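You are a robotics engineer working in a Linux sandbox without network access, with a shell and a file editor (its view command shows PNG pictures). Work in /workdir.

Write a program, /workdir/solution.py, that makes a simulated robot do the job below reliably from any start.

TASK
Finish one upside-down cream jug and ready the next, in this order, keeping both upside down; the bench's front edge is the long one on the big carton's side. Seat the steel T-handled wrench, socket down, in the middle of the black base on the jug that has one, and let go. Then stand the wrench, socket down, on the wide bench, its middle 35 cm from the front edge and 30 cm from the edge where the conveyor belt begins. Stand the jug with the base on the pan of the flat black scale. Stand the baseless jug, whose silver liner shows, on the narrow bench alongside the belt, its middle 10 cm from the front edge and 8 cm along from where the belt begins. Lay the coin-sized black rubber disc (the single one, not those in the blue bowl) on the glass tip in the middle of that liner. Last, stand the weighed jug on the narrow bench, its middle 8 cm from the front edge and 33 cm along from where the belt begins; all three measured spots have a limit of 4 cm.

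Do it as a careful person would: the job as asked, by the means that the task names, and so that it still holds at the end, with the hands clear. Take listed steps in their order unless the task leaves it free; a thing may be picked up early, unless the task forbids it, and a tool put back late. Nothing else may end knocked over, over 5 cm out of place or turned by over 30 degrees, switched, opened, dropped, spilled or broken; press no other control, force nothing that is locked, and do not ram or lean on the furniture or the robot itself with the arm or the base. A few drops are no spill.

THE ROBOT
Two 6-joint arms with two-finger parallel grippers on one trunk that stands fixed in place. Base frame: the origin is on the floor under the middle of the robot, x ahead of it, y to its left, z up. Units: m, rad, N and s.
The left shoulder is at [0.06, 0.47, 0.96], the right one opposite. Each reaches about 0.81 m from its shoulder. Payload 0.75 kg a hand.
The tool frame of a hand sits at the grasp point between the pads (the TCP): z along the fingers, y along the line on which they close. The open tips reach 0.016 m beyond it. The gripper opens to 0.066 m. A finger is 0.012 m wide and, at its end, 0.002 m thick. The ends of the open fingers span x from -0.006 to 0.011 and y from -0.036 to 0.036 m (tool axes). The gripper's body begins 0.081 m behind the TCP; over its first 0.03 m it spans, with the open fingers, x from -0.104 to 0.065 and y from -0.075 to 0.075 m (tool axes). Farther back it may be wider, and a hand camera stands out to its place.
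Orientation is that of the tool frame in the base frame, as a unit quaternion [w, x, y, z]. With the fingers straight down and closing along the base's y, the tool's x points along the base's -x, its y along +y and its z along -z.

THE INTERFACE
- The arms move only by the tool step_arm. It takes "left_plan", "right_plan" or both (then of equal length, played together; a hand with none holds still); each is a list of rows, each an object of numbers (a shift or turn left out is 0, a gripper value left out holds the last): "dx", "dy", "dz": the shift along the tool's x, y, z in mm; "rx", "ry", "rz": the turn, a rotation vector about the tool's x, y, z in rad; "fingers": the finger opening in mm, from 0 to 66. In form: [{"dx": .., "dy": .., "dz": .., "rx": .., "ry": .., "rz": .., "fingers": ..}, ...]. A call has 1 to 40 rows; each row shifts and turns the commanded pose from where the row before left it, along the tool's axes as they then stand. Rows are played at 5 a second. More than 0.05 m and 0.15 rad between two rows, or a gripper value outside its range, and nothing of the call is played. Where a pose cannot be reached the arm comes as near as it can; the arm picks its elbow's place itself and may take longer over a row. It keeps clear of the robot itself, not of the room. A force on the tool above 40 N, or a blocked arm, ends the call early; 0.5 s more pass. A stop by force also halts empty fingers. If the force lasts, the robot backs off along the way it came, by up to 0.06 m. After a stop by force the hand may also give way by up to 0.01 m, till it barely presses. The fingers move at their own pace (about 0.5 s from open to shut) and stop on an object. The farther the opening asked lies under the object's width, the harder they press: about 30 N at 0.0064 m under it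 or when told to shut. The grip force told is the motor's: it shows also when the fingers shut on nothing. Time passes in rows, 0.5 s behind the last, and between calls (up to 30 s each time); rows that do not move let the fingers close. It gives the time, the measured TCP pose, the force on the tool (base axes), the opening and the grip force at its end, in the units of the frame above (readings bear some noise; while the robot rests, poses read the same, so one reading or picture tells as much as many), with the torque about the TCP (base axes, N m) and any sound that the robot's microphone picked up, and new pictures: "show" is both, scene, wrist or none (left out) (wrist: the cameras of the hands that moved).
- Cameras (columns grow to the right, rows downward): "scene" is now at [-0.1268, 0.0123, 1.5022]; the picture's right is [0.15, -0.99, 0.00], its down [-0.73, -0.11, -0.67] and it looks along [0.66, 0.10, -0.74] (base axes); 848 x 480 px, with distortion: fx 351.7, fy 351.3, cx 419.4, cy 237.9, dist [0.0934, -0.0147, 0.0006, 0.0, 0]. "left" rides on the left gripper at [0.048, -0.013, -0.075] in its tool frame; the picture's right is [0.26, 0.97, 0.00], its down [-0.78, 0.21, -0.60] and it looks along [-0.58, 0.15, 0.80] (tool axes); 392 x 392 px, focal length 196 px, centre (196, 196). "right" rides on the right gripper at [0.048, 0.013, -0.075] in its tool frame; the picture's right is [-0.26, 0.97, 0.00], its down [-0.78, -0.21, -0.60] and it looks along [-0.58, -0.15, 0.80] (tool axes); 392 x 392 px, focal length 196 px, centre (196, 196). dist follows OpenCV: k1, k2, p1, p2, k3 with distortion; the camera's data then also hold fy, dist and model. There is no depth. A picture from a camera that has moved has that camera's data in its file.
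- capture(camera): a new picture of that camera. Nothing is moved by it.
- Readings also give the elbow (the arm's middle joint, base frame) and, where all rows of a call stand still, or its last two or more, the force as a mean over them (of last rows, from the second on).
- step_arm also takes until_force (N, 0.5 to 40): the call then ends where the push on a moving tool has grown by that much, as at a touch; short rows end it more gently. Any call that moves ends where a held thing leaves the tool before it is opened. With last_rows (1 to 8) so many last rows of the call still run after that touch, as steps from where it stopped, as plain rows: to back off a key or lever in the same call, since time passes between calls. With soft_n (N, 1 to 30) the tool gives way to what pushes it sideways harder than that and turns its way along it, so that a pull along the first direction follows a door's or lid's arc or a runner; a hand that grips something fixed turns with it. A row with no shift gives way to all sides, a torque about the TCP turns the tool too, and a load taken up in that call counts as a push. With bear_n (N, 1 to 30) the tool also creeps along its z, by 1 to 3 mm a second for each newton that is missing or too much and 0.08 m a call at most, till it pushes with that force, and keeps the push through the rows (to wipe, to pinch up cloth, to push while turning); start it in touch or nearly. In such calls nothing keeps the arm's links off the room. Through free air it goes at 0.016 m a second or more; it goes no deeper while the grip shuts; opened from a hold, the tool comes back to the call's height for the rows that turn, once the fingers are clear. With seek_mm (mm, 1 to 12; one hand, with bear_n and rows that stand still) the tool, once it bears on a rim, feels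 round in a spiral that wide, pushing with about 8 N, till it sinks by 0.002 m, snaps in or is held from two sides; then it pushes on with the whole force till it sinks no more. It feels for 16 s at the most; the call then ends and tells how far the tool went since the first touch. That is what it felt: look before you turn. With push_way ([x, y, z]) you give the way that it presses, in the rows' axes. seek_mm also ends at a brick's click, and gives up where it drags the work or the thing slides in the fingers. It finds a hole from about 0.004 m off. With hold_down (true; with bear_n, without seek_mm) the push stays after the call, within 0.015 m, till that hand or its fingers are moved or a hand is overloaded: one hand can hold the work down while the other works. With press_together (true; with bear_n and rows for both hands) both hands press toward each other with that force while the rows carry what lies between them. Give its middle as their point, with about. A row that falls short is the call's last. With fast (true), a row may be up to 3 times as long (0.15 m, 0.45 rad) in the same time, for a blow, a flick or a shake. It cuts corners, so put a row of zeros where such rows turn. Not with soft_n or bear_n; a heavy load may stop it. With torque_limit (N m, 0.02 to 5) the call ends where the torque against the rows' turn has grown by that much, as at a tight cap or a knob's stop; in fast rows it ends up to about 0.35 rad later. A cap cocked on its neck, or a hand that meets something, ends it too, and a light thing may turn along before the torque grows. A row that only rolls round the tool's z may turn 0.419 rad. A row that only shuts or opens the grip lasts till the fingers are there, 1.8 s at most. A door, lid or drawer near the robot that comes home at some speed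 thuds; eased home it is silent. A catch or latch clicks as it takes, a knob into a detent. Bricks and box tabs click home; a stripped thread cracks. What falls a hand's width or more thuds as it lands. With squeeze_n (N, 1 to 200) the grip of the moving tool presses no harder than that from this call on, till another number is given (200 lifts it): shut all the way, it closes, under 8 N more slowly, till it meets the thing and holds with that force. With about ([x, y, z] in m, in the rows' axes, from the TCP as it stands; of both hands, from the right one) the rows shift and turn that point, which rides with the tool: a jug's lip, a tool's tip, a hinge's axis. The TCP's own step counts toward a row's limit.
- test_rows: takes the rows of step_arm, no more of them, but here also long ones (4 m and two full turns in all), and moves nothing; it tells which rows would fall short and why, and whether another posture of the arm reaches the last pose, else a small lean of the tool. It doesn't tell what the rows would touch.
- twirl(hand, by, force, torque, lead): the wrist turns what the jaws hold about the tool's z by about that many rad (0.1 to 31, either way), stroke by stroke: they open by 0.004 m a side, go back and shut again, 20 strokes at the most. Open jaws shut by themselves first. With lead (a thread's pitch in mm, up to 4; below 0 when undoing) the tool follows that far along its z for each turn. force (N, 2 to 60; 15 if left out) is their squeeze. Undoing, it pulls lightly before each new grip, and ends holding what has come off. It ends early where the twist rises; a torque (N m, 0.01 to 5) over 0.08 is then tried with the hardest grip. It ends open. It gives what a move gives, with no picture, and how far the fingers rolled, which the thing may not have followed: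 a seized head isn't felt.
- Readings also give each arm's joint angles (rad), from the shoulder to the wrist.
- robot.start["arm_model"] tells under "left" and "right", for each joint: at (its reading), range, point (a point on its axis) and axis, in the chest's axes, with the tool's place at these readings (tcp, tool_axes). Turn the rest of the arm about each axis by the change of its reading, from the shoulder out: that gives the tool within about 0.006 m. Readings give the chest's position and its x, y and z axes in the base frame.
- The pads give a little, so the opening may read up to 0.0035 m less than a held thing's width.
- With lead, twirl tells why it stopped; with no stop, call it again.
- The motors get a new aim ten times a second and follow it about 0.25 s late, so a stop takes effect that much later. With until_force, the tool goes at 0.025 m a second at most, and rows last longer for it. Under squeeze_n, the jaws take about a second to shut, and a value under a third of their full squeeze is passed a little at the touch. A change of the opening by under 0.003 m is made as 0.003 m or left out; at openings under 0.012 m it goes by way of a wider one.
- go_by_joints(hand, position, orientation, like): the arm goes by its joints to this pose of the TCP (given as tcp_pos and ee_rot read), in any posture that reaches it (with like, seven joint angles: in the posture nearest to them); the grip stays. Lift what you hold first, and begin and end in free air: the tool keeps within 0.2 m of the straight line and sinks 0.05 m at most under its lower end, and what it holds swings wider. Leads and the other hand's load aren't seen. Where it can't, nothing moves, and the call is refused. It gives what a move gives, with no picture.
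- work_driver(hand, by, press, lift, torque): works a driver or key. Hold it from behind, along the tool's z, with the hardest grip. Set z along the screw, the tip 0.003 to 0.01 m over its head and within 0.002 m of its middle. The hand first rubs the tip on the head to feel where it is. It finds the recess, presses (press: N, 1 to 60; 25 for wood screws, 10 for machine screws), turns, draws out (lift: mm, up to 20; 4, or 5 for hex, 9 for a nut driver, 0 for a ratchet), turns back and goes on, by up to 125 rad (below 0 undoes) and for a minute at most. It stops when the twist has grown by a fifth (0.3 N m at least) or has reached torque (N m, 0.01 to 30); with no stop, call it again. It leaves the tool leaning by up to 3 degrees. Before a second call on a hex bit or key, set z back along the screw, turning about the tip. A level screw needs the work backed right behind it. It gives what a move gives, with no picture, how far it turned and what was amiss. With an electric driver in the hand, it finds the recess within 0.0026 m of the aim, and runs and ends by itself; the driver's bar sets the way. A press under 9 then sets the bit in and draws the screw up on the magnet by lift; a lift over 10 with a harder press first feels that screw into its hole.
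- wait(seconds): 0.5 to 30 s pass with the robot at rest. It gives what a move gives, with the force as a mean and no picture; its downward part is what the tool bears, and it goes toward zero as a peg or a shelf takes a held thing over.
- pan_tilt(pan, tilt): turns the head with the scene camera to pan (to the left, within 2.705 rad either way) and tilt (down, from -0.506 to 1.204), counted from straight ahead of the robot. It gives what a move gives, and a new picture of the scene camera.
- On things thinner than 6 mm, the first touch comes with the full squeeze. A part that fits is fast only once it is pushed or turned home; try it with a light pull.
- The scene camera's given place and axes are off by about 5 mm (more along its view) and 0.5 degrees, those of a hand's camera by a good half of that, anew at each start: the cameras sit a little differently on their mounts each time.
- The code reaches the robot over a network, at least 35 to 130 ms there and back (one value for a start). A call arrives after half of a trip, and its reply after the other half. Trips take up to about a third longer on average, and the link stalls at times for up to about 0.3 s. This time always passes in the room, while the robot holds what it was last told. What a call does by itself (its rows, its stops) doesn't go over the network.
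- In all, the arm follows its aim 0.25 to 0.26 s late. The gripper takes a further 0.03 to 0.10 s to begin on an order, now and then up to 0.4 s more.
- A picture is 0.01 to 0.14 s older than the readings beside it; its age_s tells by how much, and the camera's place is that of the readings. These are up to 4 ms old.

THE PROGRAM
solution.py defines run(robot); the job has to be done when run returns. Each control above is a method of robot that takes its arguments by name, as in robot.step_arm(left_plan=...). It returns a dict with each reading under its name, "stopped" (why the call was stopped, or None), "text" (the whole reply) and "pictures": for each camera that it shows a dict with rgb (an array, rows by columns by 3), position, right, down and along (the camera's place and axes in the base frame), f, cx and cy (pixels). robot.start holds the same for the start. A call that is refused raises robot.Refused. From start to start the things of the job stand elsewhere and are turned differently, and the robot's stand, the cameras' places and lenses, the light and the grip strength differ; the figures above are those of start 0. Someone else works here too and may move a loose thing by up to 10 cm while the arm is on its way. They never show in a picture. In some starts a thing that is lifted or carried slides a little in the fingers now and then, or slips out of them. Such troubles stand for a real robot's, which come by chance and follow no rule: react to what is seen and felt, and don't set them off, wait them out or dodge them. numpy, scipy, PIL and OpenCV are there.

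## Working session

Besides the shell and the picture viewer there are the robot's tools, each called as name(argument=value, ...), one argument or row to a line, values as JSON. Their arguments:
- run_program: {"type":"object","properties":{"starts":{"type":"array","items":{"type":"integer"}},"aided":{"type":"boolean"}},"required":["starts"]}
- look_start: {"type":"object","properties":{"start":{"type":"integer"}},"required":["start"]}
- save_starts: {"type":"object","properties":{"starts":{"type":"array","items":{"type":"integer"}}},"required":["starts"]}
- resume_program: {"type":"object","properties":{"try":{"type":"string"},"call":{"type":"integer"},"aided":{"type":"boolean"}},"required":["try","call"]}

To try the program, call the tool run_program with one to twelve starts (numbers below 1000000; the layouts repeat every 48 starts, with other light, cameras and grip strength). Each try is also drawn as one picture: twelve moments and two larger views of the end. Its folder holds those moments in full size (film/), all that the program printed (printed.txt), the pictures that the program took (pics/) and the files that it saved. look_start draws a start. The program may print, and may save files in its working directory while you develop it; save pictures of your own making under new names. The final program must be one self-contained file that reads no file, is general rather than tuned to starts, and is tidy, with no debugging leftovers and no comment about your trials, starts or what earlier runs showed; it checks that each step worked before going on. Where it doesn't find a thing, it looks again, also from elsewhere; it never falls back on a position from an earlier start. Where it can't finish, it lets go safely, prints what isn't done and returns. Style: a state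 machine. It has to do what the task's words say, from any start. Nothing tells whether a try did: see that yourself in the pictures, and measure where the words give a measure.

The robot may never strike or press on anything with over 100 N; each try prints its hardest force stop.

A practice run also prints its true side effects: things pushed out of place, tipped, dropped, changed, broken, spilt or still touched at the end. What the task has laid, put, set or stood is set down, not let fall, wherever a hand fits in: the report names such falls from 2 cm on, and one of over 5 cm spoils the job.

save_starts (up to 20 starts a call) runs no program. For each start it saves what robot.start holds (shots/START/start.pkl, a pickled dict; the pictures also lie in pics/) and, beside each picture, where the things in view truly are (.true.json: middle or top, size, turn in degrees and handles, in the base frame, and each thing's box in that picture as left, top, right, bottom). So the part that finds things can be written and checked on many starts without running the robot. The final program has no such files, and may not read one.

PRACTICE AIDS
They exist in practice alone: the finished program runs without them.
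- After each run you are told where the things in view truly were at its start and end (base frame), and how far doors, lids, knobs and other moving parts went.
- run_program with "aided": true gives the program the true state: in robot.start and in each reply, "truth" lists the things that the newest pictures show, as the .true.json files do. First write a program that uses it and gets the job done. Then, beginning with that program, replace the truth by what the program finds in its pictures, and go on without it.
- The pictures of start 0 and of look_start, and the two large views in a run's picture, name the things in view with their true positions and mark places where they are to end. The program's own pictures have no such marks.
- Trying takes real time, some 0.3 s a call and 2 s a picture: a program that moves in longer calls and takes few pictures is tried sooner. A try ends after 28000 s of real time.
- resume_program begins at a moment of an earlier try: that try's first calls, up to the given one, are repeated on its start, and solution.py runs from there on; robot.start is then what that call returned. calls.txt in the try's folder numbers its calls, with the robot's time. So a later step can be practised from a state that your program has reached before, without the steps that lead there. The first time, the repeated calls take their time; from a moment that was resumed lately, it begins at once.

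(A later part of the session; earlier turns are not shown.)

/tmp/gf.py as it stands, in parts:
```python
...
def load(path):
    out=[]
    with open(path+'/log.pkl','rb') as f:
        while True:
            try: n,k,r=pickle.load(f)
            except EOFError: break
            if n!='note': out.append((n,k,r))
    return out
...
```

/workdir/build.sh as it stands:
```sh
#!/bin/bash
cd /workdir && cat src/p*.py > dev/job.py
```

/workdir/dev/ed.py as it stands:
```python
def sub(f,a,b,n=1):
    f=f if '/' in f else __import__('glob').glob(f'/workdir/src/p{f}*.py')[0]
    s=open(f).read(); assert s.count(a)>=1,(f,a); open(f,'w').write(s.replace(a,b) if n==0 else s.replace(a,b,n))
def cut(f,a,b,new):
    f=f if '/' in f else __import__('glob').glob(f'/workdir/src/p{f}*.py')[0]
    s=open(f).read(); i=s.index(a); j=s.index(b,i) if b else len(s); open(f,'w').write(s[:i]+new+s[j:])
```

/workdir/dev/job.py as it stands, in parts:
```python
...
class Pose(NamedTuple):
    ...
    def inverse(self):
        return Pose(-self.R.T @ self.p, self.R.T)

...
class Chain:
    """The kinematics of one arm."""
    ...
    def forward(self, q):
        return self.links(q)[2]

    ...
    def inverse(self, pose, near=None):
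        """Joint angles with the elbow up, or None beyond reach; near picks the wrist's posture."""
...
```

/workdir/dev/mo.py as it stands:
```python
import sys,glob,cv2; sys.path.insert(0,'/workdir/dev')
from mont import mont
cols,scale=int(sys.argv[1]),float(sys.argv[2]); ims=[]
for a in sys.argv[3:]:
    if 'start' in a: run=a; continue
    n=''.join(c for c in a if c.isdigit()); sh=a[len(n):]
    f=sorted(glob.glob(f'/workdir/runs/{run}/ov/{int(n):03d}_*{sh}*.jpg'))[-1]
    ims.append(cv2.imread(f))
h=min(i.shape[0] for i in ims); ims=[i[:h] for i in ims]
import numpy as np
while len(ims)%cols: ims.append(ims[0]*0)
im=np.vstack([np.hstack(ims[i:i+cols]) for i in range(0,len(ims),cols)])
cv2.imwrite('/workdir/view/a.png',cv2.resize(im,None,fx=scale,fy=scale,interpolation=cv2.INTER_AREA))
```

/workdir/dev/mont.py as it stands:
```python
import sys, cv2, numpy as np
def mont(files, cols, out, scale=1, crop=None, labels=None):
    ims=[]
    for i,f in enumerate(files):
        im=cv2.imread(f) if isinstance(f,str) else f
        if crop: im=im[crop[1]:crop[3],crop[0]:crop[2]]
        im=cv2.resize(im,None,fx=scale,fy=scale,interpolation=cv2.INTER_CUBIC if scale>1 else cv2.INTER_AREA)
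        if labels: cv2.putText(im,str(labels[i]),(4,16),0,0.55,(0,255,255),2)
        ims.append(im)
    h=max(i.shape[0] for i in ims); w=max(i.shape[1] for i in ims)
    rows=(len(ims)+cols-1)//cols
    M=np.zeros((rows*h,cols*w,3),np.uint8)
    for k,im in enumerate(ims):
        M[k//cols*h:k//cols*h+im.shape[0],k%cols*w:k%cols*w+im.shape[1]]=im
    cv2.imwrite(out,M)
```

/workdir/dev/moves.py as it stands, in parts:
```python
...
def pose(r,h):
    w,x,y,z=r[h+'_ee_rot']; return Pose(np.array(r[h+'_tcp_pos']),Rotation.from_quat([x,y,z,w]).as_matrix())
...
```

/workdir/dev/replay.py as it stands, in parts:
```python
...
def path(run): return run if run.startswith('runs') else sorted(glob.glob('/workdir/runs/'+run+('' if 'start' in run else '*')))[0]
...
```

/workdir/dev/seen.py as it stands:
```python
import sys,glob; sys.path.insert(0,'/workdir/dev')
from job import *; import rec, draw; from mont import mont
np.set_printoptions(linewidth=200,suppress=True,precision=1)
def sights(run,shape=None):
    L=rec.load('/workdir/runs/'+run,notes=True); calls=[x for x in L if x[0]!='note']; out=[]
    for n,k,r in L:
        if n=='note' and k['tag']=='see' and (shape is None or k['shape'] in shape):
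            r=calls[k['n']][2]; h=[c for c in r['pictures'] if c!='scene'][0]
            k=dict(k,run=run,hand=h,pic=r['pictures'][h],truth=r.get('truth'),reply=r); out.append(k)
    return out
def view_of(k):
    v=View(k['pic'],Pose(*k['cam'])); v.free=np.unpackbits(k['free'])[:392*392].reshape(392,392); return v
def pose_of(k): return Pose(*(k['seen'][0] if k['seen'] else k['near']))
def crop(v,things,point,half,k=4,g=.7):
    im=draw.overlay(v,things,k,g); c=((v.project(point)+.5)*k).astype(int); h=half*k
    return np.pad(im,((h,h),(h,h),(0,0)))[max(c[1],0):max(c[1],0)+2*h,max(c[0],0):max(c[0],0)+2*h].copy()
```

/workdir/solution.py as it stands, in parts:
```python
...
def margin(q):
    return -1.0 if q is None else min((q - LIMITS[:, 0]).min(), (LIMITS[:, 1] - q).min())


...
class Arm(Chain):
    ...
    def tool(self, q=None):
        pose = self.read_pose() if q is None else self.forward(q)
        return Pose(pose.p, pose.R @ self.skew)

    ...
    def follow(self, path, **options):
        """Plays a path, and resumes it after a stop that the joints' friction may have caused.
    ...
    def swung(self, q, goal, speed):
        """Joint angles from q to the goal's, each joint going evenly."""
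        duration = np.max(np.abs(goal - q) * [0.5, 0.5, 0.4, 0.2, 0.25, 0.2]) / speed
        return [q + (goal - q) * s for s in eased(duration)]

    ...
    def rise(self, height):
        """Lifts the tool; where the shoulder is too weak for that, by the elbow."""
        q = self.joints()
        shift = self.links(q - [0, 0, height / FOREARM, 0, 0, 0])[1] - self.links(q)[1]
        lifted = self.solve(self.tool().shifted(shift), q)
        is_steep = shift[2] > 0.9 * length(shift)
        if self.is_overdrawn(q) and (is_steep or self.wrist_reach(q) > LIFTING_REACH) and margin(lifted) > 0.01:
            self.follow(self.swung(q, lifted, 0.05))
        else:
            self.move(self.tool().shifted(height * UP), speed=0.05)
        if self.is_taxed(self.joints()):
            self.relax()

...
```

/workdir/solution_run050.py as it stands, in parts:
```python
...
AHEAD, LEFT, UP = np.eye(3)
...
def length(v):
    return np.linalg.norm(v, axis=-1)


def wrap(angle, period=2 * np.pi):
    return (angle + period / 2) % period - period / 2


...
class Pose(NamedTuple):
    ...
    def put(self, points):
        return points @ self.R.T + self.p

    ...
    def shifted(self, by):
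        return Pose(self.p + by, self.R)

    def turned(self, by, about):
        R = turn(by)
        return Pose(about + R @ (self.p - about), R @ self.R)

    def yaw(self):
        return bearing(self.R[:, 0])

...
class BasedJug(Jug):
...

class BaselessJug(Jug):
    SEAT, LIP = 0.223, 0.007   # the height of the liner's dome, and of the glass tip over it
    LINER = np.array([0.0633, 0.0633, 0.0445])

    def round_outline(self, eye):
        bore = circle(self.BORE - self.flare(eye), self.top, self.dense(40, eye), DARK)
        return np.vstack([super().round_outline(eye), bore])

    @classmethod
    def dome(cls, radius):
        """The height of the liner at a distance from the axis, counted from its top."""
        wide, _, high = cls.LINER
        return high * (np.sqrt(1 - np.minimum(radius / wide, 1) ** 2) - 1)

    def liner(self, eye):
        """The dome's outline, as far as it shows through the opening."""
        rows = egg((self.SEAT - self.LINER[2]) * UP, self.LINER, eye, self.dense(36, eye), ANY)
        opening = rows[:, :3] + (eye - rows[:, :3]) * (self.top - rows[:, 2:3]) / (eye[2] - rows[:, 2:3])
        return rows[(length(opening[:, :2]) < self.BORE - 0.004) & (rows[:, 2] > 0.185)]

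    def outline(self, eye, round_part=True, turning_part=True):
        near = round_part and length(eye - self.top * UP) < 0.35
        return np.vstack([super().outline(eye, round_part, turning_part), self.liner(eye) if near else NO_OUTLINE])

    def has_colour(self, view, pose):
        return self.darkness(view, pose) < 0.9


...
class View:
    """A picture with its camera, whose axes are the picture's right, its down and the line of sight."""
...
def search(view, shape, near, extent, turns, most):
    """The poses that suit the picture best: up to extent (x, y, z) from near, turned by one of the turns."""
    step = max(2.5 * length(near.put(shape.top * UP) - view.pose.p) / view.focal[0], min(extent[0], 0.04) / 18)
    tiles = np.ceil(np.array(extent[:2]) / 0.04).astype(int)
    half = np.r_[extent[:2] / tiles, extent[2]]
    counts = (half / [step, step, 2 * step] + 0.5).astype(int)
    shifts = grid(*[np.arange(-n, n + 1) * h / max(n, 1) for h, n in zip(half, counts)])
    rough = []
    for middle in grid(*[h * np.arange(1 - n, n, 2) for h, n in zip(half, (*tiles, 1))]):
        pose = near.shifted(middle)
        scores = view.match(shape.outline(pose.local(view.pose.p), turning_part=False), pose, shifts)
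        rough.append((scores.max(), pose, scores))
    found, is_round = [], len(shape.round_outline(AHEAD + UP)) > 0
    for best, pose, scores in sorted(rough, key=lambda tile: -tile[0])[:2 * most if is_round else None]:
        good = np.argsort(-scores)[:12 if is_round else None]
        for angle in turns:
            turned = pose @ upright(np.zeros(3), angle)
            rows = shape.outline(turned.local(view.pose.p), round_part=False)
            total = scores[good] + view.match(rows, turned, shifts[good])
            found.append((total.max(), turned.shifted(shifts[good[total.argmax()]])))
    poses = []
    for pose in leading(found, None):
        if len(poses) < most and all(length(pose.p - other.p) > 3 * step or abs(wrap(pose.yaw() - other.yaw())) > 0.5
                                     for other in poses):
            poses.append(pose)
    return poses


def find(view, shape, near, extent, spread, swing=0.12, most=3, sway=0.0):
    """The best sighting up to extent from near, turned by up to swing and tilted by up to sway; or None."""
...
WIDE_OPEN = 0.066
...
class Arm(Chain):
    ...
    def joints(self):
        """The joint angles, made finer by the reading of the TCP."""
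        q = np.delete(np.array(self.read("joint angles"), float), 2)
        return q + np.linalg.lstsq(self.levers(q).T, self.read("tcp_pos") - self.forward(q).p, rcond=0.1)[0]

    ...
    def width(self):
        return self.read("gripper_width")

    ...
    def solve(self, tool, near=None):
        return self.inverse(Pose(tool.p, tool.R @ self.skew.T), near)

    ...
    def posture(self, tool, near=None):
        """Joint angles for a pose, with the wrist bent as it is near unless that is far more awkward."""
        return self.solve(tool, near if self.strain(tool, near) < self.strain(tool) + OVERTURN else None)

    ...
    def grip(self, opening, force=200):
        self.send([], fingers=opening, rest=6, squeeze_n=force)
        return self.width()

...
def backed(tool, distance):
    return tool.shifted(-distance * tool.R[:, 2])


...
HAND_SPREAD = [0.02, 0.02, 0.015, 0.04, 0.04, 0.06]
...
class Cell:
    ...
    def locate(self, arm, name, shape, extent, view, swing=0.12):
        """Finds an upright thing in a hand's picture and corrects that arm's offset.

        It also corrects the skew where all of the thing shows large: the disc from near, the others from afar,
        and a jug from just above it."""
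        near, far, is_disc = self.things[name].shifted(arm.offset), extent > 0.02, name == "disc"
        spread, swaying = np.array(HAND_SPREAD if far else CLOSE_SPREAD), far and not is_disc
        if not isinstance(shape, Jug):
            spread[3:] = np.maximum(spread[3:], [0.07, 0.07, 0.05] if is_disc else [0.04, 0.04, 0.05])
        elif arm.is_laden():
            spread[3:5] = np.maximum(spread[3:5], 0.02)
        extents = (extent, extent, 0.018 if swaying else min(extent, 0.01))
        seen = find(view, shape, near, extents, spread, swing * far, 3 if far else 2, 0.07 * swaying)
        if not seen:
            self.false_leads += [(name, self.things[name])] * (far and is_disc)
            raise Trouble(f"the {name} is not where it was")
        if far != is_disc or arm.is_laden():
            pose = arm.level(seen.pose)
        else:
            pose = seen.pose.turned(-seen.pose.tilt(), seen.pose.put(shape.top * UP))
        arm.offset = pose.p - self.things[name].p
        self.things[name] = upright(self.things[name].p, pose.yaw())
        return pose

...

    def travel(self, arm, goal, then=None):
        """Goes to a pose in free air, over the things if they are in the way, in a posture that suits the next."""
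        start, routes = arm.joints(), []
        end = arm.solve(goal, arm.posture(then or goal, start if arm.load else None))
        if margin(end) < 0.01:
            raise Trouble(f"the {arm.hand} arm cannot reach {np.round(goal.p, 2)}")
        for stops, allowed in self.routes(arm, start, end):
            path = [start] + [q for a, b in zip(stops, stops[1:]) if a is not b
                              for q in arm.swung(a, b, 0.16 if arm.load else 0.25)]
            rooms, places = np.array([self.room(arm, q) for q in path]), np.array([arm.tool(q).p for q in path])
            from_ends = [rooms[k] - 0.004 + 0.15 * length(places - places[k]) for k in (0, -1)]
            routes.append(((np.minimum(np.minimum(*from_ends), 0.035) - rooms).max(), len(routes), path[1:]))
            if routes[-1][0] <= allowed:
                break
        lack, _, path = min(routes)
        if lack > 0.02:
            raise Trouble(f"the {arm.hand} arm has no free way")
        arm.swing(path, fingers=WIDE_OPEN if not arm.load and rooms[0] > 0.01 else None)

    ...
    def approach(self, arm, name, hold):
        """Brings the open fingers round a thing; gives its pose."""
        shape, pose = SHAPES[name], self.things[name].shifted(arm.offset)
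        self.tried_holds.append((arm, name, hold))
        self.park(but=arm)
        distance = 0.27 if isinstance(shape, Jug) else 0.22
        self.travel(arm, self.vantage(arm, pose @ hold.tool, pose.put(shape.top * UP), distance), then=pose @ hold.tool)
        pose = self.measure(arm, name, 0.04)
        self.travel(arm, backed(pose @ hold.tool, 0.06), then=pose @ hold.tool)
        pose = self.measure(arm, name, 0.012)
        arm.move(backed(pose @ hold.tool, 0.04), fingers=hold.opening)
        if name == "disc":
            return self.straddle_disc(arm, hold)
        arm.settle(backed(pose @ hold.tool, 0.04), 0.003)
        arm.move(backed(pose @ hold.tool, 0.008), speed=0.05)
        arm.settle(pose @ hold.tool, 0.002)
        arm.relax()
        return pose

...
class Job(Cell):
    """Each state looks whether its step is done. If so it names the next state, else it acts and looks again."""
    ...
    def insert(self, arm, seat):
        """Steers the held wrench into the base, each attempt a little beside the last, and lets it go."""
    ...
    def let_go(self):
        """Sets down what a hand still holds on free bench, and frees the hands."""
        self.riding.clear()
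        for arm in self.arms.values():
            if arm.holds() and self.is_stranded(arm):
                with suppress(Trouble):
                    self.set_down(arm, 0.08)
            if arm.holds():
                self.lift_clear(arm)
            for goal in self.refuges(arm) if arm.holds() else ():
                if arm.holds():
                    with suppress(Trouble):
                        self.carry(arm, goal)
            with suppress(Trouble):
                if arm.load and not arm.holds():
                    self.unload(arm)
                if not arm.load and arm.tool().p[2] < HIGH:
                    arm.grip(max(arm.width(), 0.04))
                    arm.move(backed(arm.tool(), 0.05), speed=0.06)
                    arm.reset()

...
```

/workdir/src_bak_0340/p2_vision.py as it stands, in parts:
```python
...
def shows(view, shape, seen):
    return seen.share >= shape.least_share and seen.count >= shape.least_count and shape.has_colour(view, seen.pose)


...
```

View /workdir/view/a.png

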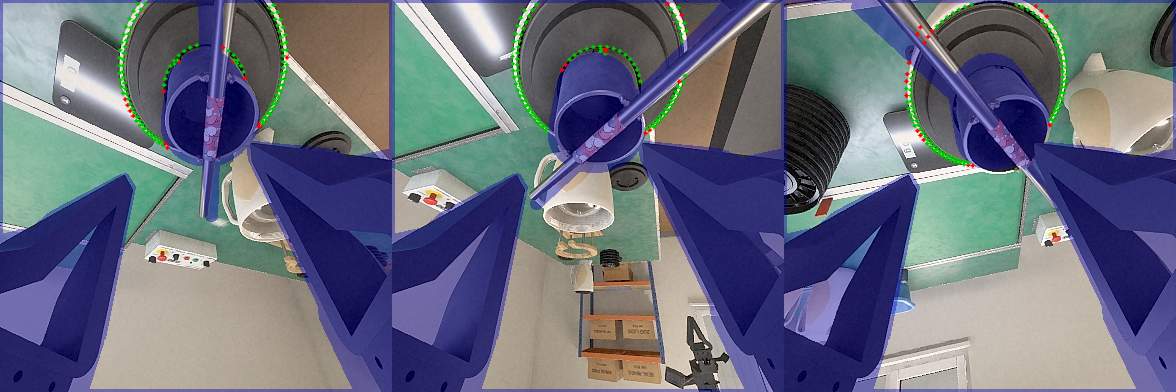

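```bash
cd /workdir && PYTHONPATH=dev python3 - <<'E'
from ed import *
sub('6','arm.grip(max(arm.width(), 0.04))','arm.grip(np.clip(arm.width(), 0.04, WIDE_OPEN))')
sub('5','''    def travel(self, arm, goal, then=None):
        """Goes to a pose in free air, over the things if they are in the way, in a posture that suits the next."""
        start, routes = arm.joints(), []
        end = arm.solve(goal, arm.posture(then or goal, start if arm.load else None))
''','''    def travel(self, arm, goal, then=None, bent_as_now=False):
        """Goes to a pose in free air, over the things if they are in the way, in a posture that suits the next."""
        start, routes = arm.joints(), []
        end = arm.solve(goal, arm.posture(then or goal, start if arm.load or bent_as_now else None))
''')
sub('5','''        self.travel(arm, backed(pose @ hold.tool, 0.06), then=pose @ hold.tool)
''','''        self.travel(arm, backed(pose @ hold.tool, 0.06), then=pose @ hold.tool, bent_as_now=True)
''')
sub('5','''        """Brings the open fingers round a thing; gives its pose."""
''','''        """Brings the open fingers round a thing; gives its pose.

        The wrist stays bent the same way, since offset and skew hold only for that posture."""
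''')
sub('5','''            self.false_leads += [(name, self.things[name])] * (far and is_disc)
''','''            self.false_leads += [(name, self.things[name])] * (far and is_disc)
            if far and not arm.load:    # corrections from another posture may mislead
                arm.offset, arm.skew = np.zeros(3), np.eye(3)
''')
sub('2','''            found.append((total.max(), turned.shifted(shifts[good[total.argmax()]])))
''','''            found.append((total.max() - 20 * min(abs(angle), 0.12), turned.shifted(shifts[good[total.argmax()]])))
''')
sub('2','''    """The poses that suit the picture best: up to extent (x, y, z) from near, turned by one of the turns."""
''','''    """The poses that suit the picture best: up to extent (x, y, z) from near, and turned only if that shows."""
''')
E
./build.sh; cat > /tmp/pen.py <<'E'
import sys,time,glob,os; sys.path.insert(0,'/workdir/dev')
from seen import *
for k in sights('051_start34',['BasedJug']):
    if k['n'] not in (60,75,87): continue
    v=view_of(k); near=Pose(*k['near']); sh=BasedJug()
    s=find(v,sh,near,(.04,.04,.018),HAND_SPREAD,.12,3,.07)
    print(k['n'],np.degrees(near.yaw()).round(1),np.degrees(pose_of(k).yaw()).round(1),np.degrees(s.pose.yaw()).round(1),s.share,s.count)
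E
./py /tmp/pen.py; ls runs | grep -c . ; ls -d runs/049*; nproc
```

```text
60 77.5 76.7 76.6 0.8916666666666667 107
75 77.5 68.1 77.4 0.897196261682243 96
87 77.4 70.5 77.4 0.8738738738738738 97
154
runs/049_start101
runs/049_start108
runs/049_start109
runs/049_start111
runs/049_start116
runs/049_start123
runs/049_start56
runs/049_start97
2
```

```bash
cd /workdir && cat > /tmp/pen2.py <<'E'
import sys,time,glob,os,importlib.util; sys.path.insert(0,'/workdir/dev')
from seen import *
import job
spec=importlib.util.spec_from_file_location('old','/workdir/solution_run050.py'); old=importlib.util.module_from_spec(spec); spec.loader.exec_module(old)
n=0;diff=0
for run in sys.argv[1:]:
    ks=sights(run,['BasedJug','BaselessJug','Wrench']); last=None
    for k in ks:
        if k['how']!='find' or not k['seen']: continue
        key=(k['state'],k['shape'],k['hand'])
        if key==last: continue
        last=key
        v=view_of(k); near=Pose(*k['near'])
        r=[]
        for m in (old,job):
            sh=getattr(m,k['shape'])()
            vv=m.View(k['pic'],m.Pose(*k['cam'])); vv.free=v.free
            r.append(m.find(vv,sh,m.Pose(*k['near']),(.04,.04,.018),np.array(HAND_SPREAD),.12,3,.07))
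        n+=1
        a,b=r
        if (a is None)!=(b is None) or (a and (length(a.pose.put(sh.top*UP)-b.pose.put(sh.top*UP))>.001 or abs(wrap(a.pose.yaw()-b.pose.yaw()))>.02)):
            diff+=1; print(run,k['n'],key,'near yaw %.1f'%np.degrees(near.yaw()),*[s and '%.2f/%d yaw %.1f'%(s.share,s.count,np.degrees(s.pose.yaw())) for s in r], a and b and (a.pose.put(sh.top*UP)-b.pose.put(sh.top*UP))*1000)
print(n,diff)
E
(./py /tmp/pen2.py 049_start101 049_start108 049_start109 049_start111 > /tmp/p1.txt 2>&1 &  ./py /tmp/pen2.py 049_start116 049_start123 049_start56 049_start97 > /tmp/p2.txt 2>&1; wait); cat /tmp/p1.txt /tmp/p2.txt; cat > dev/exp_early2.py <<'E'
import sys; sys.path.insert(0,'/workdir/dev')
import job, stub
def run(robot):
    job.MOST_TRIES=6; job.Job.weigh_jug=lambda s:'done'; job.Job.give_up=lambda s:None
    stub.run(robot)
E
cp dev/exp_early2.py solution.py
```

```text
049_start101 128 ('stand_baseless', 'BaselessJug', 'left') near yaw 177.9 0.88/88 yaw 171.1 0.84/84 yaw 178.0 [ 0.1 -0.1 -0.2]
049_start101 175 ('lay_disc', 'BaselessJug', 'right') near yaw -167.1 0.96/164 yaw -174.0 0.97/163 yaw -167.1 [-0.  0.  0.]
049_start108 189 ('lay_disc', 'BaselessJug', 'right') near yaw -3.4 0.81/132 yaw -10.2 0.82/133 yaw -3.4 [-0.  -0.1 -0. ]
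049_start109 129 ('stand_baseless', 'BaselessJug', 'left') near yaw 177.8 0.81/99 yaw 171.0 0.83/100 yaw 177.6 [ 0.2 -0.2 -0.6]
049_start109 178 ('lay_disc', 'BaselessJug', 'right') near yaw -179.3 0.91/154 yaw 173.7 0.90/151 yaw -179.4 [-0.  0. -0.]
049_start111 160 ('stand_baseless', 'BaselessJug', 'left') near yaw -8.9 0.83/116 yaw -16.5 0.82/116 yaw -8.2 [-0.1 -0.   0.3]
049_start111 209 ('lay_disc', 'BaselessJug', 'right') near yaw 7.2 0.83/143 yaw 0.3 0.83/144 yaw 7.2 [-0. -0. -0.]
25 7
049_start116 174 ('stand_baseless', 'BaselessJug', 'left') near yaw 8.0 0.85/102 yaw 1.1 0.88/105 yaw 8.0 [-0. -0.  0.]
049_start116 237 ('lay_disc', 'BaselessJug', 'right') near yaw 7.2 0.82/132 yaw 0.3 0.85/134 yaw 7.2 [ 0. -0.  0.]
049_start116 259 ('lay_disc', 'BaselessJug', 'left') near yaw 0.3 0.80/127 yaw -6.6 0.80/125 yaw 0.2 [-2.6  2.5 -0.1]
049_start123 216 ('lay_disc', 'BaselessJug', 'right') near yaw -21.1 0.88/145 yaw -27.9 0.91/151 yaw -21.1 [-0.1 -0.  -0. ]
049_start56 188 ('lay_disc', 'BaselessJug', 'right') near yaw 172.9 0.88/149 yaw 166.1 0.90/150 yaw 172.9 [0.1 0.  0. ]
049_start97 157 ('stand_baseless', 'BaselessJug', 'left') near yaw 9.3 0.82/107 yaw 16.5 0.82/107 yaw 9.3 [ 0.1  0.1 -0.2]
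049_start97 249 ('lay_disc', 'BaselessJug', 'right') near yaw 13.4 0.67/106 yaw 6.1 0.67/106 yaw 13.6 [-0.6  0.3  0.2]
049_start97 292 ('lay_disc', 'BaselessJug', 'left') near yaw 6.2 0.68/106 yaw -0.7 0.69/107 yaw 5.9 [-0.  -0.   0.1]
049_start97 315 ('lay_disc', 'BaselessJug', 'right') near yaw 5.9 0.71/104 yaw -1.2 0.68/101 yaw 6.0 [-0.   0.1 -0.1]
27 9
```

run_program(
  starts=[34],
  aided=true,
)

```text
start 34: the program ran to its end; ended at 156 s after 86 calls; force stops 0; side effects: none; picture: runs/052_start34/film.png
truly, at the start (base frame, m): socket wrench middle [0.388, -0.288, 0.756], turned -136.0 degrees; jug base middle [0.378, -0.122, 0.96], turned 78.0 degrees; based vacuum jug middle [0.383, -0.098, 0.841], turned 78.0 degrees; baseless vacuum jug middle [0.522, 0.144, 0.841], turned -3.0 degrees; rubber tip guard middle [0.38, -0.21, 0.724], turned -90.0 degrees; glass tip of the liner top [0.497, 0.145, 0.943], turned -123.0 degrees; jug base middle [0.459, -0.45, 0.896], turned -52.0 degrees; jug base middle [0.461, -0.45, 0.878], turned 80.0 degrees; jug base middle [0.46, -0.45, 0.86], turned -171.0 degrees; jug base middle [0.459, -0.45, 0.842], turned 35.0 degrees
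truly, at the end (base frame, m): socket wrench middle [0.666, 0.338, 0.756], turned -90.0 degrees; jug base middle [0.378, -0.122, 0.96], turned 78.0 degrees; end bench top [0.73, 0.8, 0.72], turned -90.0 degrees; based vacuum jug middle [0.383, -0.098, 0.841], turned 78.0 degrees; kitchen scale pan top [0.55, -0.182, 0.738], turned 0.0 degrees; baseless vacuum jug middle [0.522, 0.144, 0.841], turned -3.0 degrees; rubber tip guard middle [0.38, -0.21, 0.724], turned -90.0 degrees; glass tip of the liner top [0.497, 0.145, 0.943], turned -123.0 degrees; jug base middle [0.459, -0.45, 0.896], turned -52.0 degrees; jug base middle [0.461, -0.45, 0.878], turned 80.0 degrees; jug base middle [0.46, -0.45, 0.86], turned -171.0 degrees; jug base middle [0.459, -0.45, 0.842], turned 35.0 degrees; jug base middle [0.461, -0.45, 0.824], turned 156.0 degrees; jug base middle [0.46, -0.45, 0.806], turned 62.0 degrees; jug base middle [0.376, -0.572, 0.77], turned 108.0 degrees; jug base middle [0.46, -0.45, 0.788], turned -36.0 degrees
truly, parts that move: jug lid turns from 0 (shut) to 70 (open) degrees: 0 at the start, 0 to 0 on the way, 0 at the end; kitchen scale tare button slides from 0 (shut) to 2 (open) mm: -0 at the start, -0 to -0 on the way, -0 at the end; mains switch turns from 0 (shut) to 90 (open) degrees: 90 at the start, 90 to 90 on the way, 90 at the end; start button slides from 0 (shut) to 4 (open) mm: -0 at the start, -0 to -0 on the way, -0 at the end; stop button slides from 0 (shut) to 4 (open) mm: -0 at the start, -0 to -0 on the way, -0 at the end
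Trouble while standing the wrench on the wide bench: the left arm cannot reach [ 0.5 -0.1  1.1].
The job is done.
calls 86 clock 155.5
```

```bash
cd /workdir && cp solution_run050.py solution.py; grep -v ' S \|by_joints' runs/052_start34/out.txt | cut -c1-190 | tail -32
```

```text
  #29 find H BasedJug 0.92/108 [ 379.1 -121.6  721.5] yaw 76.9 tilt [-0.  -0.1] d [0.4 0.3 0.2]
  #28-29 compare est [-0.4  0.3 13.8] [ 0.1  0.5 -2. ] true [-0.8  0.5 14. ] t0 dyaw -2.0 cpu 2.2
  #31 held H Wrench 0.75/145 [ 377.7 -121.1  977.1] yaw 32.0 tilt [-0.3  0.4] d [0. 0. 0.]
  #31-31 check_load w 7.3 socket w [ 377. -122. 1012.] y-147 t0 z0.976 cpu 2.0
  #31 find H BasedJug 0.91/106 [ 377.6 -121.7  721.3] yaw 76.9 tilt [-0.   0.2] d [-0.1 -0.  -0.3]
  #30-31 compare est [-0.7  0.4 11.9] [-0.1  0.3  0.1] true [-0.8  0.5 12. ] t0 dyaw 0.0 cpu 2.1
  #31-39 inch [ 0.7 -0.4 -9.9] lead [-0.9 13.2  4.1  1.5 -1.6  2.2] cpu 0.0
  #40 held H Wrench 0.79/153 [ 378.6 -121.1  968.2] yaw 32.1 tilt [-1.   0.7] d [-0.1 -0.1  0.3]
  #40-40 check_load w 7.3 socket w [ 378. -122. 1003.] y-146 t1 z0.965 cpu 2.0
  #40 find H BasedJug 0.82/100 [ 379.5 -121.6  721.3] yaw 76.9 tilt [-0.1 -0.2] d [0.1 0.1 0. ]
  #39-40 compare est [0.  0.3 2.9] [-0.4  1.3  0.1] true [0.2 0.5 3. ] t1 dyaw 1.0 cpu 2.0
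  #40-43 touch_down True lag [ 1.7  1.  -3.5] F [8.4, 10.6, 13.9] cpu 0.0
#47 seat_wrench t=84.8 socket w [ 378. -121. 1000.] y-147 t0 z0.964; based va [383. -98. 841.] y78 t0 z0.72; baseless [522. 144. 841.] y-3 t0 z0.72; rubber t [ 380. -210.  724.] y-90 t0 z0.7
  #48 find H BasedJug 0.96/110 [ 378.7 -121.   721.6] yaw 77.0 tilt [ 0.1 -0.2] d [-0.3 -0.3  0.4]
  #48 rest H Wrench 0.85/282 [ 378.6 -120.7  965.2] yaw 32.7 tilt [-0.   0.7] d [ 1.2  0.9 -0.4]
  #47-48 is_seated True true [0.2 1.5 0. ] t0 dyaw 0.0 cpu 0.9
#48 stand_wrench t=85.6 socket w [ 378. -121. 1000.] y-147 t0 z0.964; based va [383. -98. 841.] y78 t0 z0.72; baseless [522. 144. 841.] y-3 t0 z0.72; rubber t [ 380. -210.  724.] y-90 t0 z0.
  #50-50 choose left z [0.4, -0.89, -0.22] p [ 431.3  -99.  1028.5] q [ 53.2  31.9  79.7 -55.5 -15.2 143.6] dyaw 60 q [  6.7  52.4 100.6   0.9 -50.4  91.5] cpu 0.1
  #54 find H WrenchedJug 0.66/198 [394.8 -96.5 704.2] yaw 76.5 tilt [ 3.4 -0.3] d [ 12.2  11.7 -16.1]
  #56 find H WrenchedJug 0.57/141 [ 401.1 -131.   712.5] yaw 77.2 tilt [-1.4 -0.1] d [ 7.8 -8.9  1.3]
  #50-61 take w 4.5 off [19.5 -2.8 -7.5] skew [ 2.9  0.5 -1.6] held-nominal [-0.2 -0.6 -0.3] cpu 2.1
Trouble while standing the wrench on the wide bench: the left arm cannot reach [ 0.5 -0.1  1.1].
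#61 let_go t=111.4 
  #64 held H Wrench 0.52/62 [671.6 347.4 757.3] yaw 93.2 tilt [2.  1.5] d [-4.8  0.3 -0.4]
  #63-64 check_load w 4.5 socket w [665. 343. 804.] y-83 t3 z0.762 cpu 2.0
  #66 held H Wrench 0.56/84 [684.6 348.1 735. ] yaw 100.0 tilt [ 3.  -4.8] d [1.4 0.3 0.1]
  #65-66 check_load w 4.5 socket w [670. 341. 782.] y-83 t3 z0.742 cpu 2.1
  #67-75 touch_down True lag [ -6.7  -0.7 -13. ] F [-16.1, 1.4, 9.4] cpu 0.0
#82 stand_wrench t=147.8 socket w [666. 338. 756.] y-90 t0 z0.72; based va [383. -98. 841.] y78 t0 z0.72; baseless [522. 144. 841.] y-3 t0 z0.72; rubber t [ 380. -210.  724.] y-90 t0 z0.72
#86 weigh_jug t=155.5 socket w [666. 338. 756.] y-90 t0 z0.72; based va [383. -98. 841.] y78 t0 z0.72; baseless [522. 144. 841.] y-3 t0 z0.72; rubber t [ 380. -210.  724.] y-90 t0 z0.72
The job is done.
calls 86 clock 155.5
```

```bash
cd /workdir && cat > /tmp/r34.py <<'E'
import sys; sys.path.insert(0,'/workdir/dev')
from job import *; import rec
np.set_printoptions(linewidth=200,suppress=True,precision=1)
L=[x for x in rec.load('/workdir/runs/052_start34') if x[0]!='note']
c=Chain('left')
for n in range(54,66):
    nm,k,r=L[n]; q=np.delete(np.array(r['left_joint angles']),2)
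    print(n,nm,len(k.get('left_plan',[])),np.degrees(q),np.array(r['left_tcp_pos'])*1000,r['left_gripper_width'],r['left_wrist_force'],r.get('stopped'))
q=np.delete(np.array(L[61][2]['left_joint angles']),2); T=c.forward(q)
for h in np.arange(0,.041,.004):
    q=c.inverse(T.shifted(h*UP),q); print(h,np.degrees(q))
E
./py /tmp/r34.py; ./py dev/mo.py 3 1 052_start34 54 56 64 >/dev/null
```

```text
54 step_arm 1 [ 55.5   4.6 118.9 -27.7 -22.6 115.3] [ 327.9   17.4 1044. ] 0.0661 [0.2, -0.6, 4.0] None
55 step_arm 7 [ 49.6  22.   93.9 -60.1 -18.2 144.5] [ 422.   -38.1 1029.5] 0.0661 [-11.0, 13.2, 1.1] None
56 step_arm 1 [ 49.5  22.   93.9 -60.3 -18.1 144.5] [ 422.3  -38.2 1029.6] 0.0661 [-9.8, 12.2, -0.6] None
57 step_arm 3 [ 50.7  27.4  85.6 -65.3 -15.7 150.6] [ 435.5  -66.5 1027.3] 0.04 [-9.8, 15.1, 0.7] None
58 step_arm 6 [ 52.   33.4  77.1 -71.2 -13.2 157.3] [ 446.   -95.  1018.1] 0.04 [-8.4, 14.4, 5.1] None
59 step_arm 3 [ 52.   34.6  74.6 -76.6 -12.8 162.9] [ 450.4 -100.7 1021. ] 0.04 [-9.0, 15.4, 4.0] None
60 step_arm 1 [ 52.1  34.5  74.7 -74.8 -12.8 160.9] [ 450.6 -100.8 1021.4] 0.04 [9.1, -11.3, -4.6] None
61 step_arm 6 [ 52.1  34.5  74.8 -75.3 -12.7 161.8] [ 450.1 -100.6 1020.9] 0.0045 [6.2, -7.0, 1.6] None
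62 step_arm 40 [  7.2  42.4  99.8   4.3 -36.9  86.2] [678.7 401.3 851.2] 0.0045 [-15.2, 2.2, 5.4] None
63 step_arm 4 [  7.2  47.2  97.5   3.6 -39.7  87. ] [682.4 399.3 823.2] 0.0045 [-14.7, 1.4, 4.9] None
64 step_arm 1 [  7.2  47.3  97.5   3.6 -39.8  87. ] [682.6 399.3 823.2] 0.0045 [-13.2, 1.9, 4.9] None
65 step_arm 6 [  6.9  52.2  94.7   2.  -43.6  89.1] [687.6 398.7 799.7] 0.0045 [-15.9, 0.8, 7.0] None
0.0 [ 52.1  34.5  74.8 -75.3 -12.7 161.8]
0.004 [ 52.1  34.2  74.5 -77.9 -12.6 164.5]
0.008 [ 52.1  34.   74.2 -80.5 -12.5 167.2]
0.012 [ 52.1  33.7  73.8 -83.3 -12.4 170. ]
0.016 [ 52.1  33.4  73.5 -86.  -12.3 172.8]
0.02 [ 52.1  33.2  73.1 -88.9 -12.3 175.7]
0.024 [ 52.1  33.   72.7 -91.7 -12.3 178.6]
0.028 [ 52.1  32.7  72.3 -94.6 -12.3 181.6]
0.032 [ 52.1  32.5  71.9 -97.4 -12.4 184.5]
0.036000000000000004 [  52.1   32.3   71.5 -100.3  -12.5  187.4]
0.04 [  52.1   32.1   71.  -103.1  -12.6  190.3]
```

View /workdir/view/a.png

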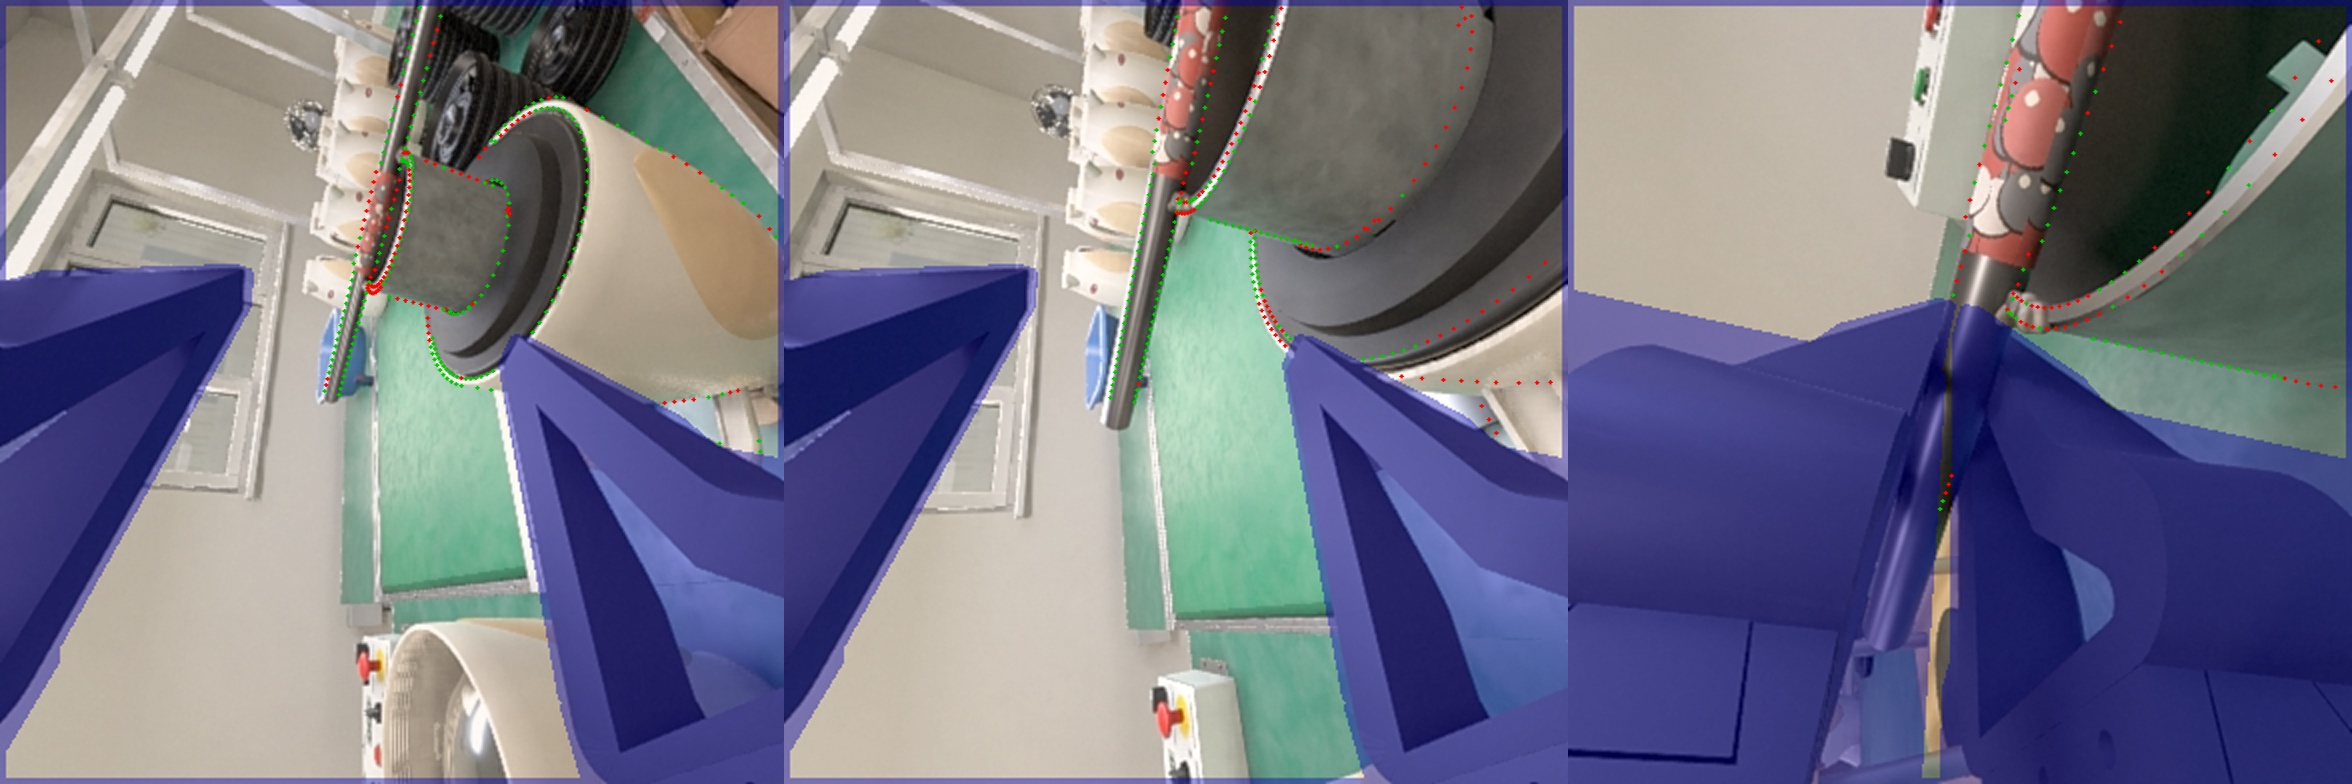

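```bash
cd /workdir && PYTHONPATH=dev python3 - <<'E'
from ed import *
sub('3','''        lifted = self.solve(self.tool().shifted(shift), q)
''','''        lifted, upper = (self.solve(self.tool().shifted(by), q) for by in (shift, height * UP))
''')
sub('3','''            self.follow(self.swung(q, lifted, 0.05))
        else:
''','''            self.follow(self.swung(q, lifted, 0.05))
        elif abs(q[4]) < 0.35 and upper is not None and margin(upper) < 0.01:    # the wrist cannot keep it level
            self.follow(self.swung(q, np.r_[upper[:3], q[3:]], 0.05))
        else:
''')
E
./build.sh; cp dev/exp_early2.py solution.py
```

```text
(no output)
```

run_program(
  starts=[34,82,130],
  aided=true,
)

```text
start 34: the program ran to its end; ended at 163 s after 87 calls; force stops 0; side effects: none; picture: runs/053_start34/film.png
truly, at the start (base frame, m): socket wrench middle [0.388, -0.288, 0.756], turned -136.0 degrees; jug base middle [0.378, -0.122, 0.96], turned 78.0 degrees; based vacuum jug middle [0.383, -0.098, 0.841], turned 78.0 degrees; baseless vacuum jug middle [0.522, 0.144, 0.841], turned -3.0 degrees; rubber tip guard middle [0.38, -0.21, 0.724], turned -90.0 degrees; glass tip of the liner top [0.497, 0.145, 0.943], turned -123.0 degrees; jug base middle [0.459, -0.45, 0.896], turned -52.0 degrees; jug base middle [0.461, -0.45, 0.878], turned 80.0 degrees; jug base middle [0.46, -0.45, 0.86], turned -171.0 degrees; jug base middle [0.459, -0.45, 0.842], turned 35.0 degrees
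truly, at the end (base frame, m): socket wrench middle [0.667, 0.344, 0.756], turned -89.0 degrees; jug base middle [0.378, -0.122, 0.96], turned 78.0 degrees; end bench top [0.73, 0.8, 0.72], turned -90.0 degrees; based vacuum jug middle [0.383, -0.098, 0.841], turned 78.0 degrees; kitchen scale pan top [0.55, -0.182, 0.738], turned 0.0 degrees; baseless vacuum jug middle [0.522, 0.144, 0.841], turned -3.0 degrees; rubber tip guard middle [0.38, -0.21, 0.724], turned -90.0 degrees; glass tip of the liner top [0.497, 0.145, 0.943], turned -123.0 degrees; jug base middle [0.459, -0.45, 0.896], turned -52.0 degrees; jug base middle [0.461, -0.45, 0.878], turned 80.0 degrees; jug base middle [0.46, -0.45, 0.86], turned -171.0 degrees; jug base middle [0.459, -0.45, 0.842], turned 35.0 degrees; jug base middle [0.461, -0.45, 0.824], turned 156.0 degrees; jug base middle [0.46, -0.45, 0.806], turned 62.0 degrees; jug base middle [0.376, -0.572, 0.77], turned 108.0 degrees; jug base middle [0.46, -0.45, 0.788], turned -36.0 degrees
truly, parts that move: jug lid turns from 0 (shut) to 70 (open) degrees: 0 at the start, 0 to 0 on the way, 0 at the end; kitchen scale tare button slides from 0 (shut) to 2 (open) mm: -0 at the start, -0 to -0 on the way, -0 at the end; mains switch turns from 0 (shut) to 90 (open) degrees: 90 at the start, 90 to 90 on the way, 90 at the end; start button slides from 0 (shut) to 4 (open) mm: -0 at the start, -0 to -0 on the way, -0 at the end; stop button slides from 0 (shut) to 4 (open) mm: -0 at the start, -0 to -0 on the way, -0 at the end
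The job is done.
calls 87 clock 162.9

start 82: the program ran to its end; ended at 199 s after 103 calls; force stops 0; side effects: none; picture: runs/053_start82/film.png
truly, at the start (base frame, m): socket wrench middle [0.388, -0.288, 0.756], turned -136.0 degrees; jug base middle [0.378, -0.122, 0.96], turned 78.0 degrees; based vacuum jug middle [0.383, -0.098, 0.841], turned 78.0 degrees; baseless vacuum jug middle [0.522, 0.144, 0.841], turned -3.0 degrees; rubber tip guard middle [0.38, -0.21, 0.724], turned -90.0 degrees; glass tip of the liner top [0.497, 0.145, 0.943], turned -123.0 degrees; jug base middle [0.459, -0.45, 0.896], turned -52.0 degrees; jug base middle [0.461, -0.45, 0.878], turned 80.0 degrees; jug lid middle [0.379, -0.119, 0.729], turned to 0.0 degrees (shut 0.0, open 70.0); jug base middle [0.461, -0.45, 0.86], turned -171.0 degrees; jug base middle [0.46, -0.45, 0.842], turned 35.0 degrees; jug base middle [0.461, -0.45, 0.824], turned 156.0 degrees
truly, at the end (base frame, m): socket wrench middle [0.668, 0.35, 0.756], turned -82.0 degrees; jug base middle [0.378, -0.122, 0.96], turned 78.0 degrees; end bench top [0.73, 0.8, 0.72], turned -90.0 degrees; based vacuum jug middle [0.383, -0.098, 0.841], turned 78.0 degrees; kitchen scale pan top [0.55, -0.182, 0.738], turned 0.0 degrees; baseless vacuum jug middle [0.522, 0.144, 0.841], turned -3.0 degrees; rubber tip guard middle [0.38, -0.21, 0.724], turned -90.0 degrees; glass tip of the liner top [0.497, 0.145, 0.943], turned -123.0 degrees; jug base middle [0.459, -0.45, 0.896], turned -52.0 degrees; jug base middle [0.461, -0.45, 0.878], turned 80.0 degrees; jug base middle [0.461, -0.45, 0.86], turned -171.0 degrees; jug base middle [0.46, -0.45, 0.842], turned 35.0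 degrees; jug base middle [0.461, -0.45, 0.824], turned 156.0 degrees; jug base middle [0.376, -0.571, 0.77], turned 108.0 degrees; jug base middle [0.46, -0.45, 0.806], turned 62.0 degrees; jug base middle [0.46, -0.45, 0.788], turned -36.0 degrees
truly, parts that move: jug lid turns from 0 (shut) to 70 (open) degrees: 0 at the start, 0 to 0 on the way, 0 at the end; kitchen scale tare button slides from 0 (shut) to 2 (open) mm: -0 at the start, -0 to -0 on the way, -0 at the end; mains switch turns from 0 (shut) to 90 (open) degrees: 90 at the start, 90 to 90 on the way, 90 at the end; start button slides from 0 (shut) to 4 (open) mm: -0 at the start, -0 to -0 on the way, -0 at the end
Trouble while standing the wrench on the wide bench: the based is not where it was.
Trouble while standing the wrench on the wide bench: the left arm cannot reach [ 0.5 -0.1  1.1].
The job is done.
calls 103 clock 199.0

start 130: the program ran to its end; ended at 175 s after 93 calls; force stops 0; side effects: none; picture: runs/053_start130/film.png
truly, at the start (base frame, m): socket wrench middle [0.388, -0.288, 0.756], turned -136.0 degrees; jug base middle [0.378, -0.122, 0.96], turned 78.0 degrees; based vacuum jug middle [0.383, -0.098, 0.841], turned 78.0 degrees; baseless vacuum jug middle [0.522, 0.144, 0.841], turned -3.0 degrees; rubber tip guard middle [0.38, -0.21, 0.724], turned -90.0 degrees; glass tip of the liner top [0.497, 0.145, 0.943], turned -123.0 degrees; jug base middle [0.459, -0.45, 0.896], turned -52.0 degrees; jug base middle [0.461, -0.45, 0.878], turned 80.0 degrees; jug base middle [0.461, -0.45, 0.86], turned -171.0 degrees; jug lid middle [0.379, -0.119, 0.729], turned to 0.0 degrees (shut 0.0, open 70.0); jug base middle [0.46, -0.45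, 0.842], turned 35.0 degrees; jug base middle [0.461, -0.45, 0.824], turned 156.0 degrees; jug base middle [0.46, -0.45, 0.806], turned 62.0 degrees
truly, at the end (base frame, m): socket wrench middle [0.663, 0.344, 0.756], turned -72.0 degrees; jug base middle [0.379, -0.122, 0.96], turned 79.0 degrees; end bench top [0.73, 0.8, 0.72], turned -90.0 degrees; based vacuum jug middle [0.383, -0.098, 0.841], turned 79.0 degrees; baseless vacuum jug middle [0.522, 0.144, 0.841], turned -3.0 degrees; rubber tip guard middle [0.38, -0.21, 0.724], turned -90.0 degrees; glass tip of the liner top [0.497, 0.145, 0.943], turned -123.0 degrees; jug base middle [0.459, -0.45, 0.896], turned -52.0 degrees; jug base middle [0.461, -0.45, 0.878], turned 80.0 degrees; jug base middle [0.461, -0.45, 0.86], turned -171.0 degrees; jug base middle [0.46, -0.45, 0.842], turned 35.0 degrees; jug base middle [0.461, -0.45, 0.824], turned 156.0 degrees; jug base middle [0.46, -0.45, 0.806], turned 62.0 degrees; jug base middle [0.376, -0.571, 0.77], turned 108.0 degrees; jug base middle [0.46, -0.45, 0.788], turned -36.0 degrees; jug base middle [0.376, -0.572, 0.752], turned 62.0 degrees
truly, parts that move: jug lid turns from 0 (shut) to 70 (open) degrees: 0 at the start, 0 to 0 on the way, 0 at the end; kitchen scale tare button slides from 0 (shut) to 2 (open) mm: -0 at the start, -0 to -0 on the way, -0 at the end; mains switch turns from 0 (shut) to 90 (open) degrees: 90 at the start, 90 to 90 on the way, 90 at the end; start button slides from 0 (shut) to 4 (open) mm: -0 at the start, -0 to -0 on the way, -0 at the end; stop button slides from 0 (shut) to 4 (open) mm: -0 at the start, -0 to -0 on the way, -0 at the end
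The job is done.
calls 93 clock 174.8
```

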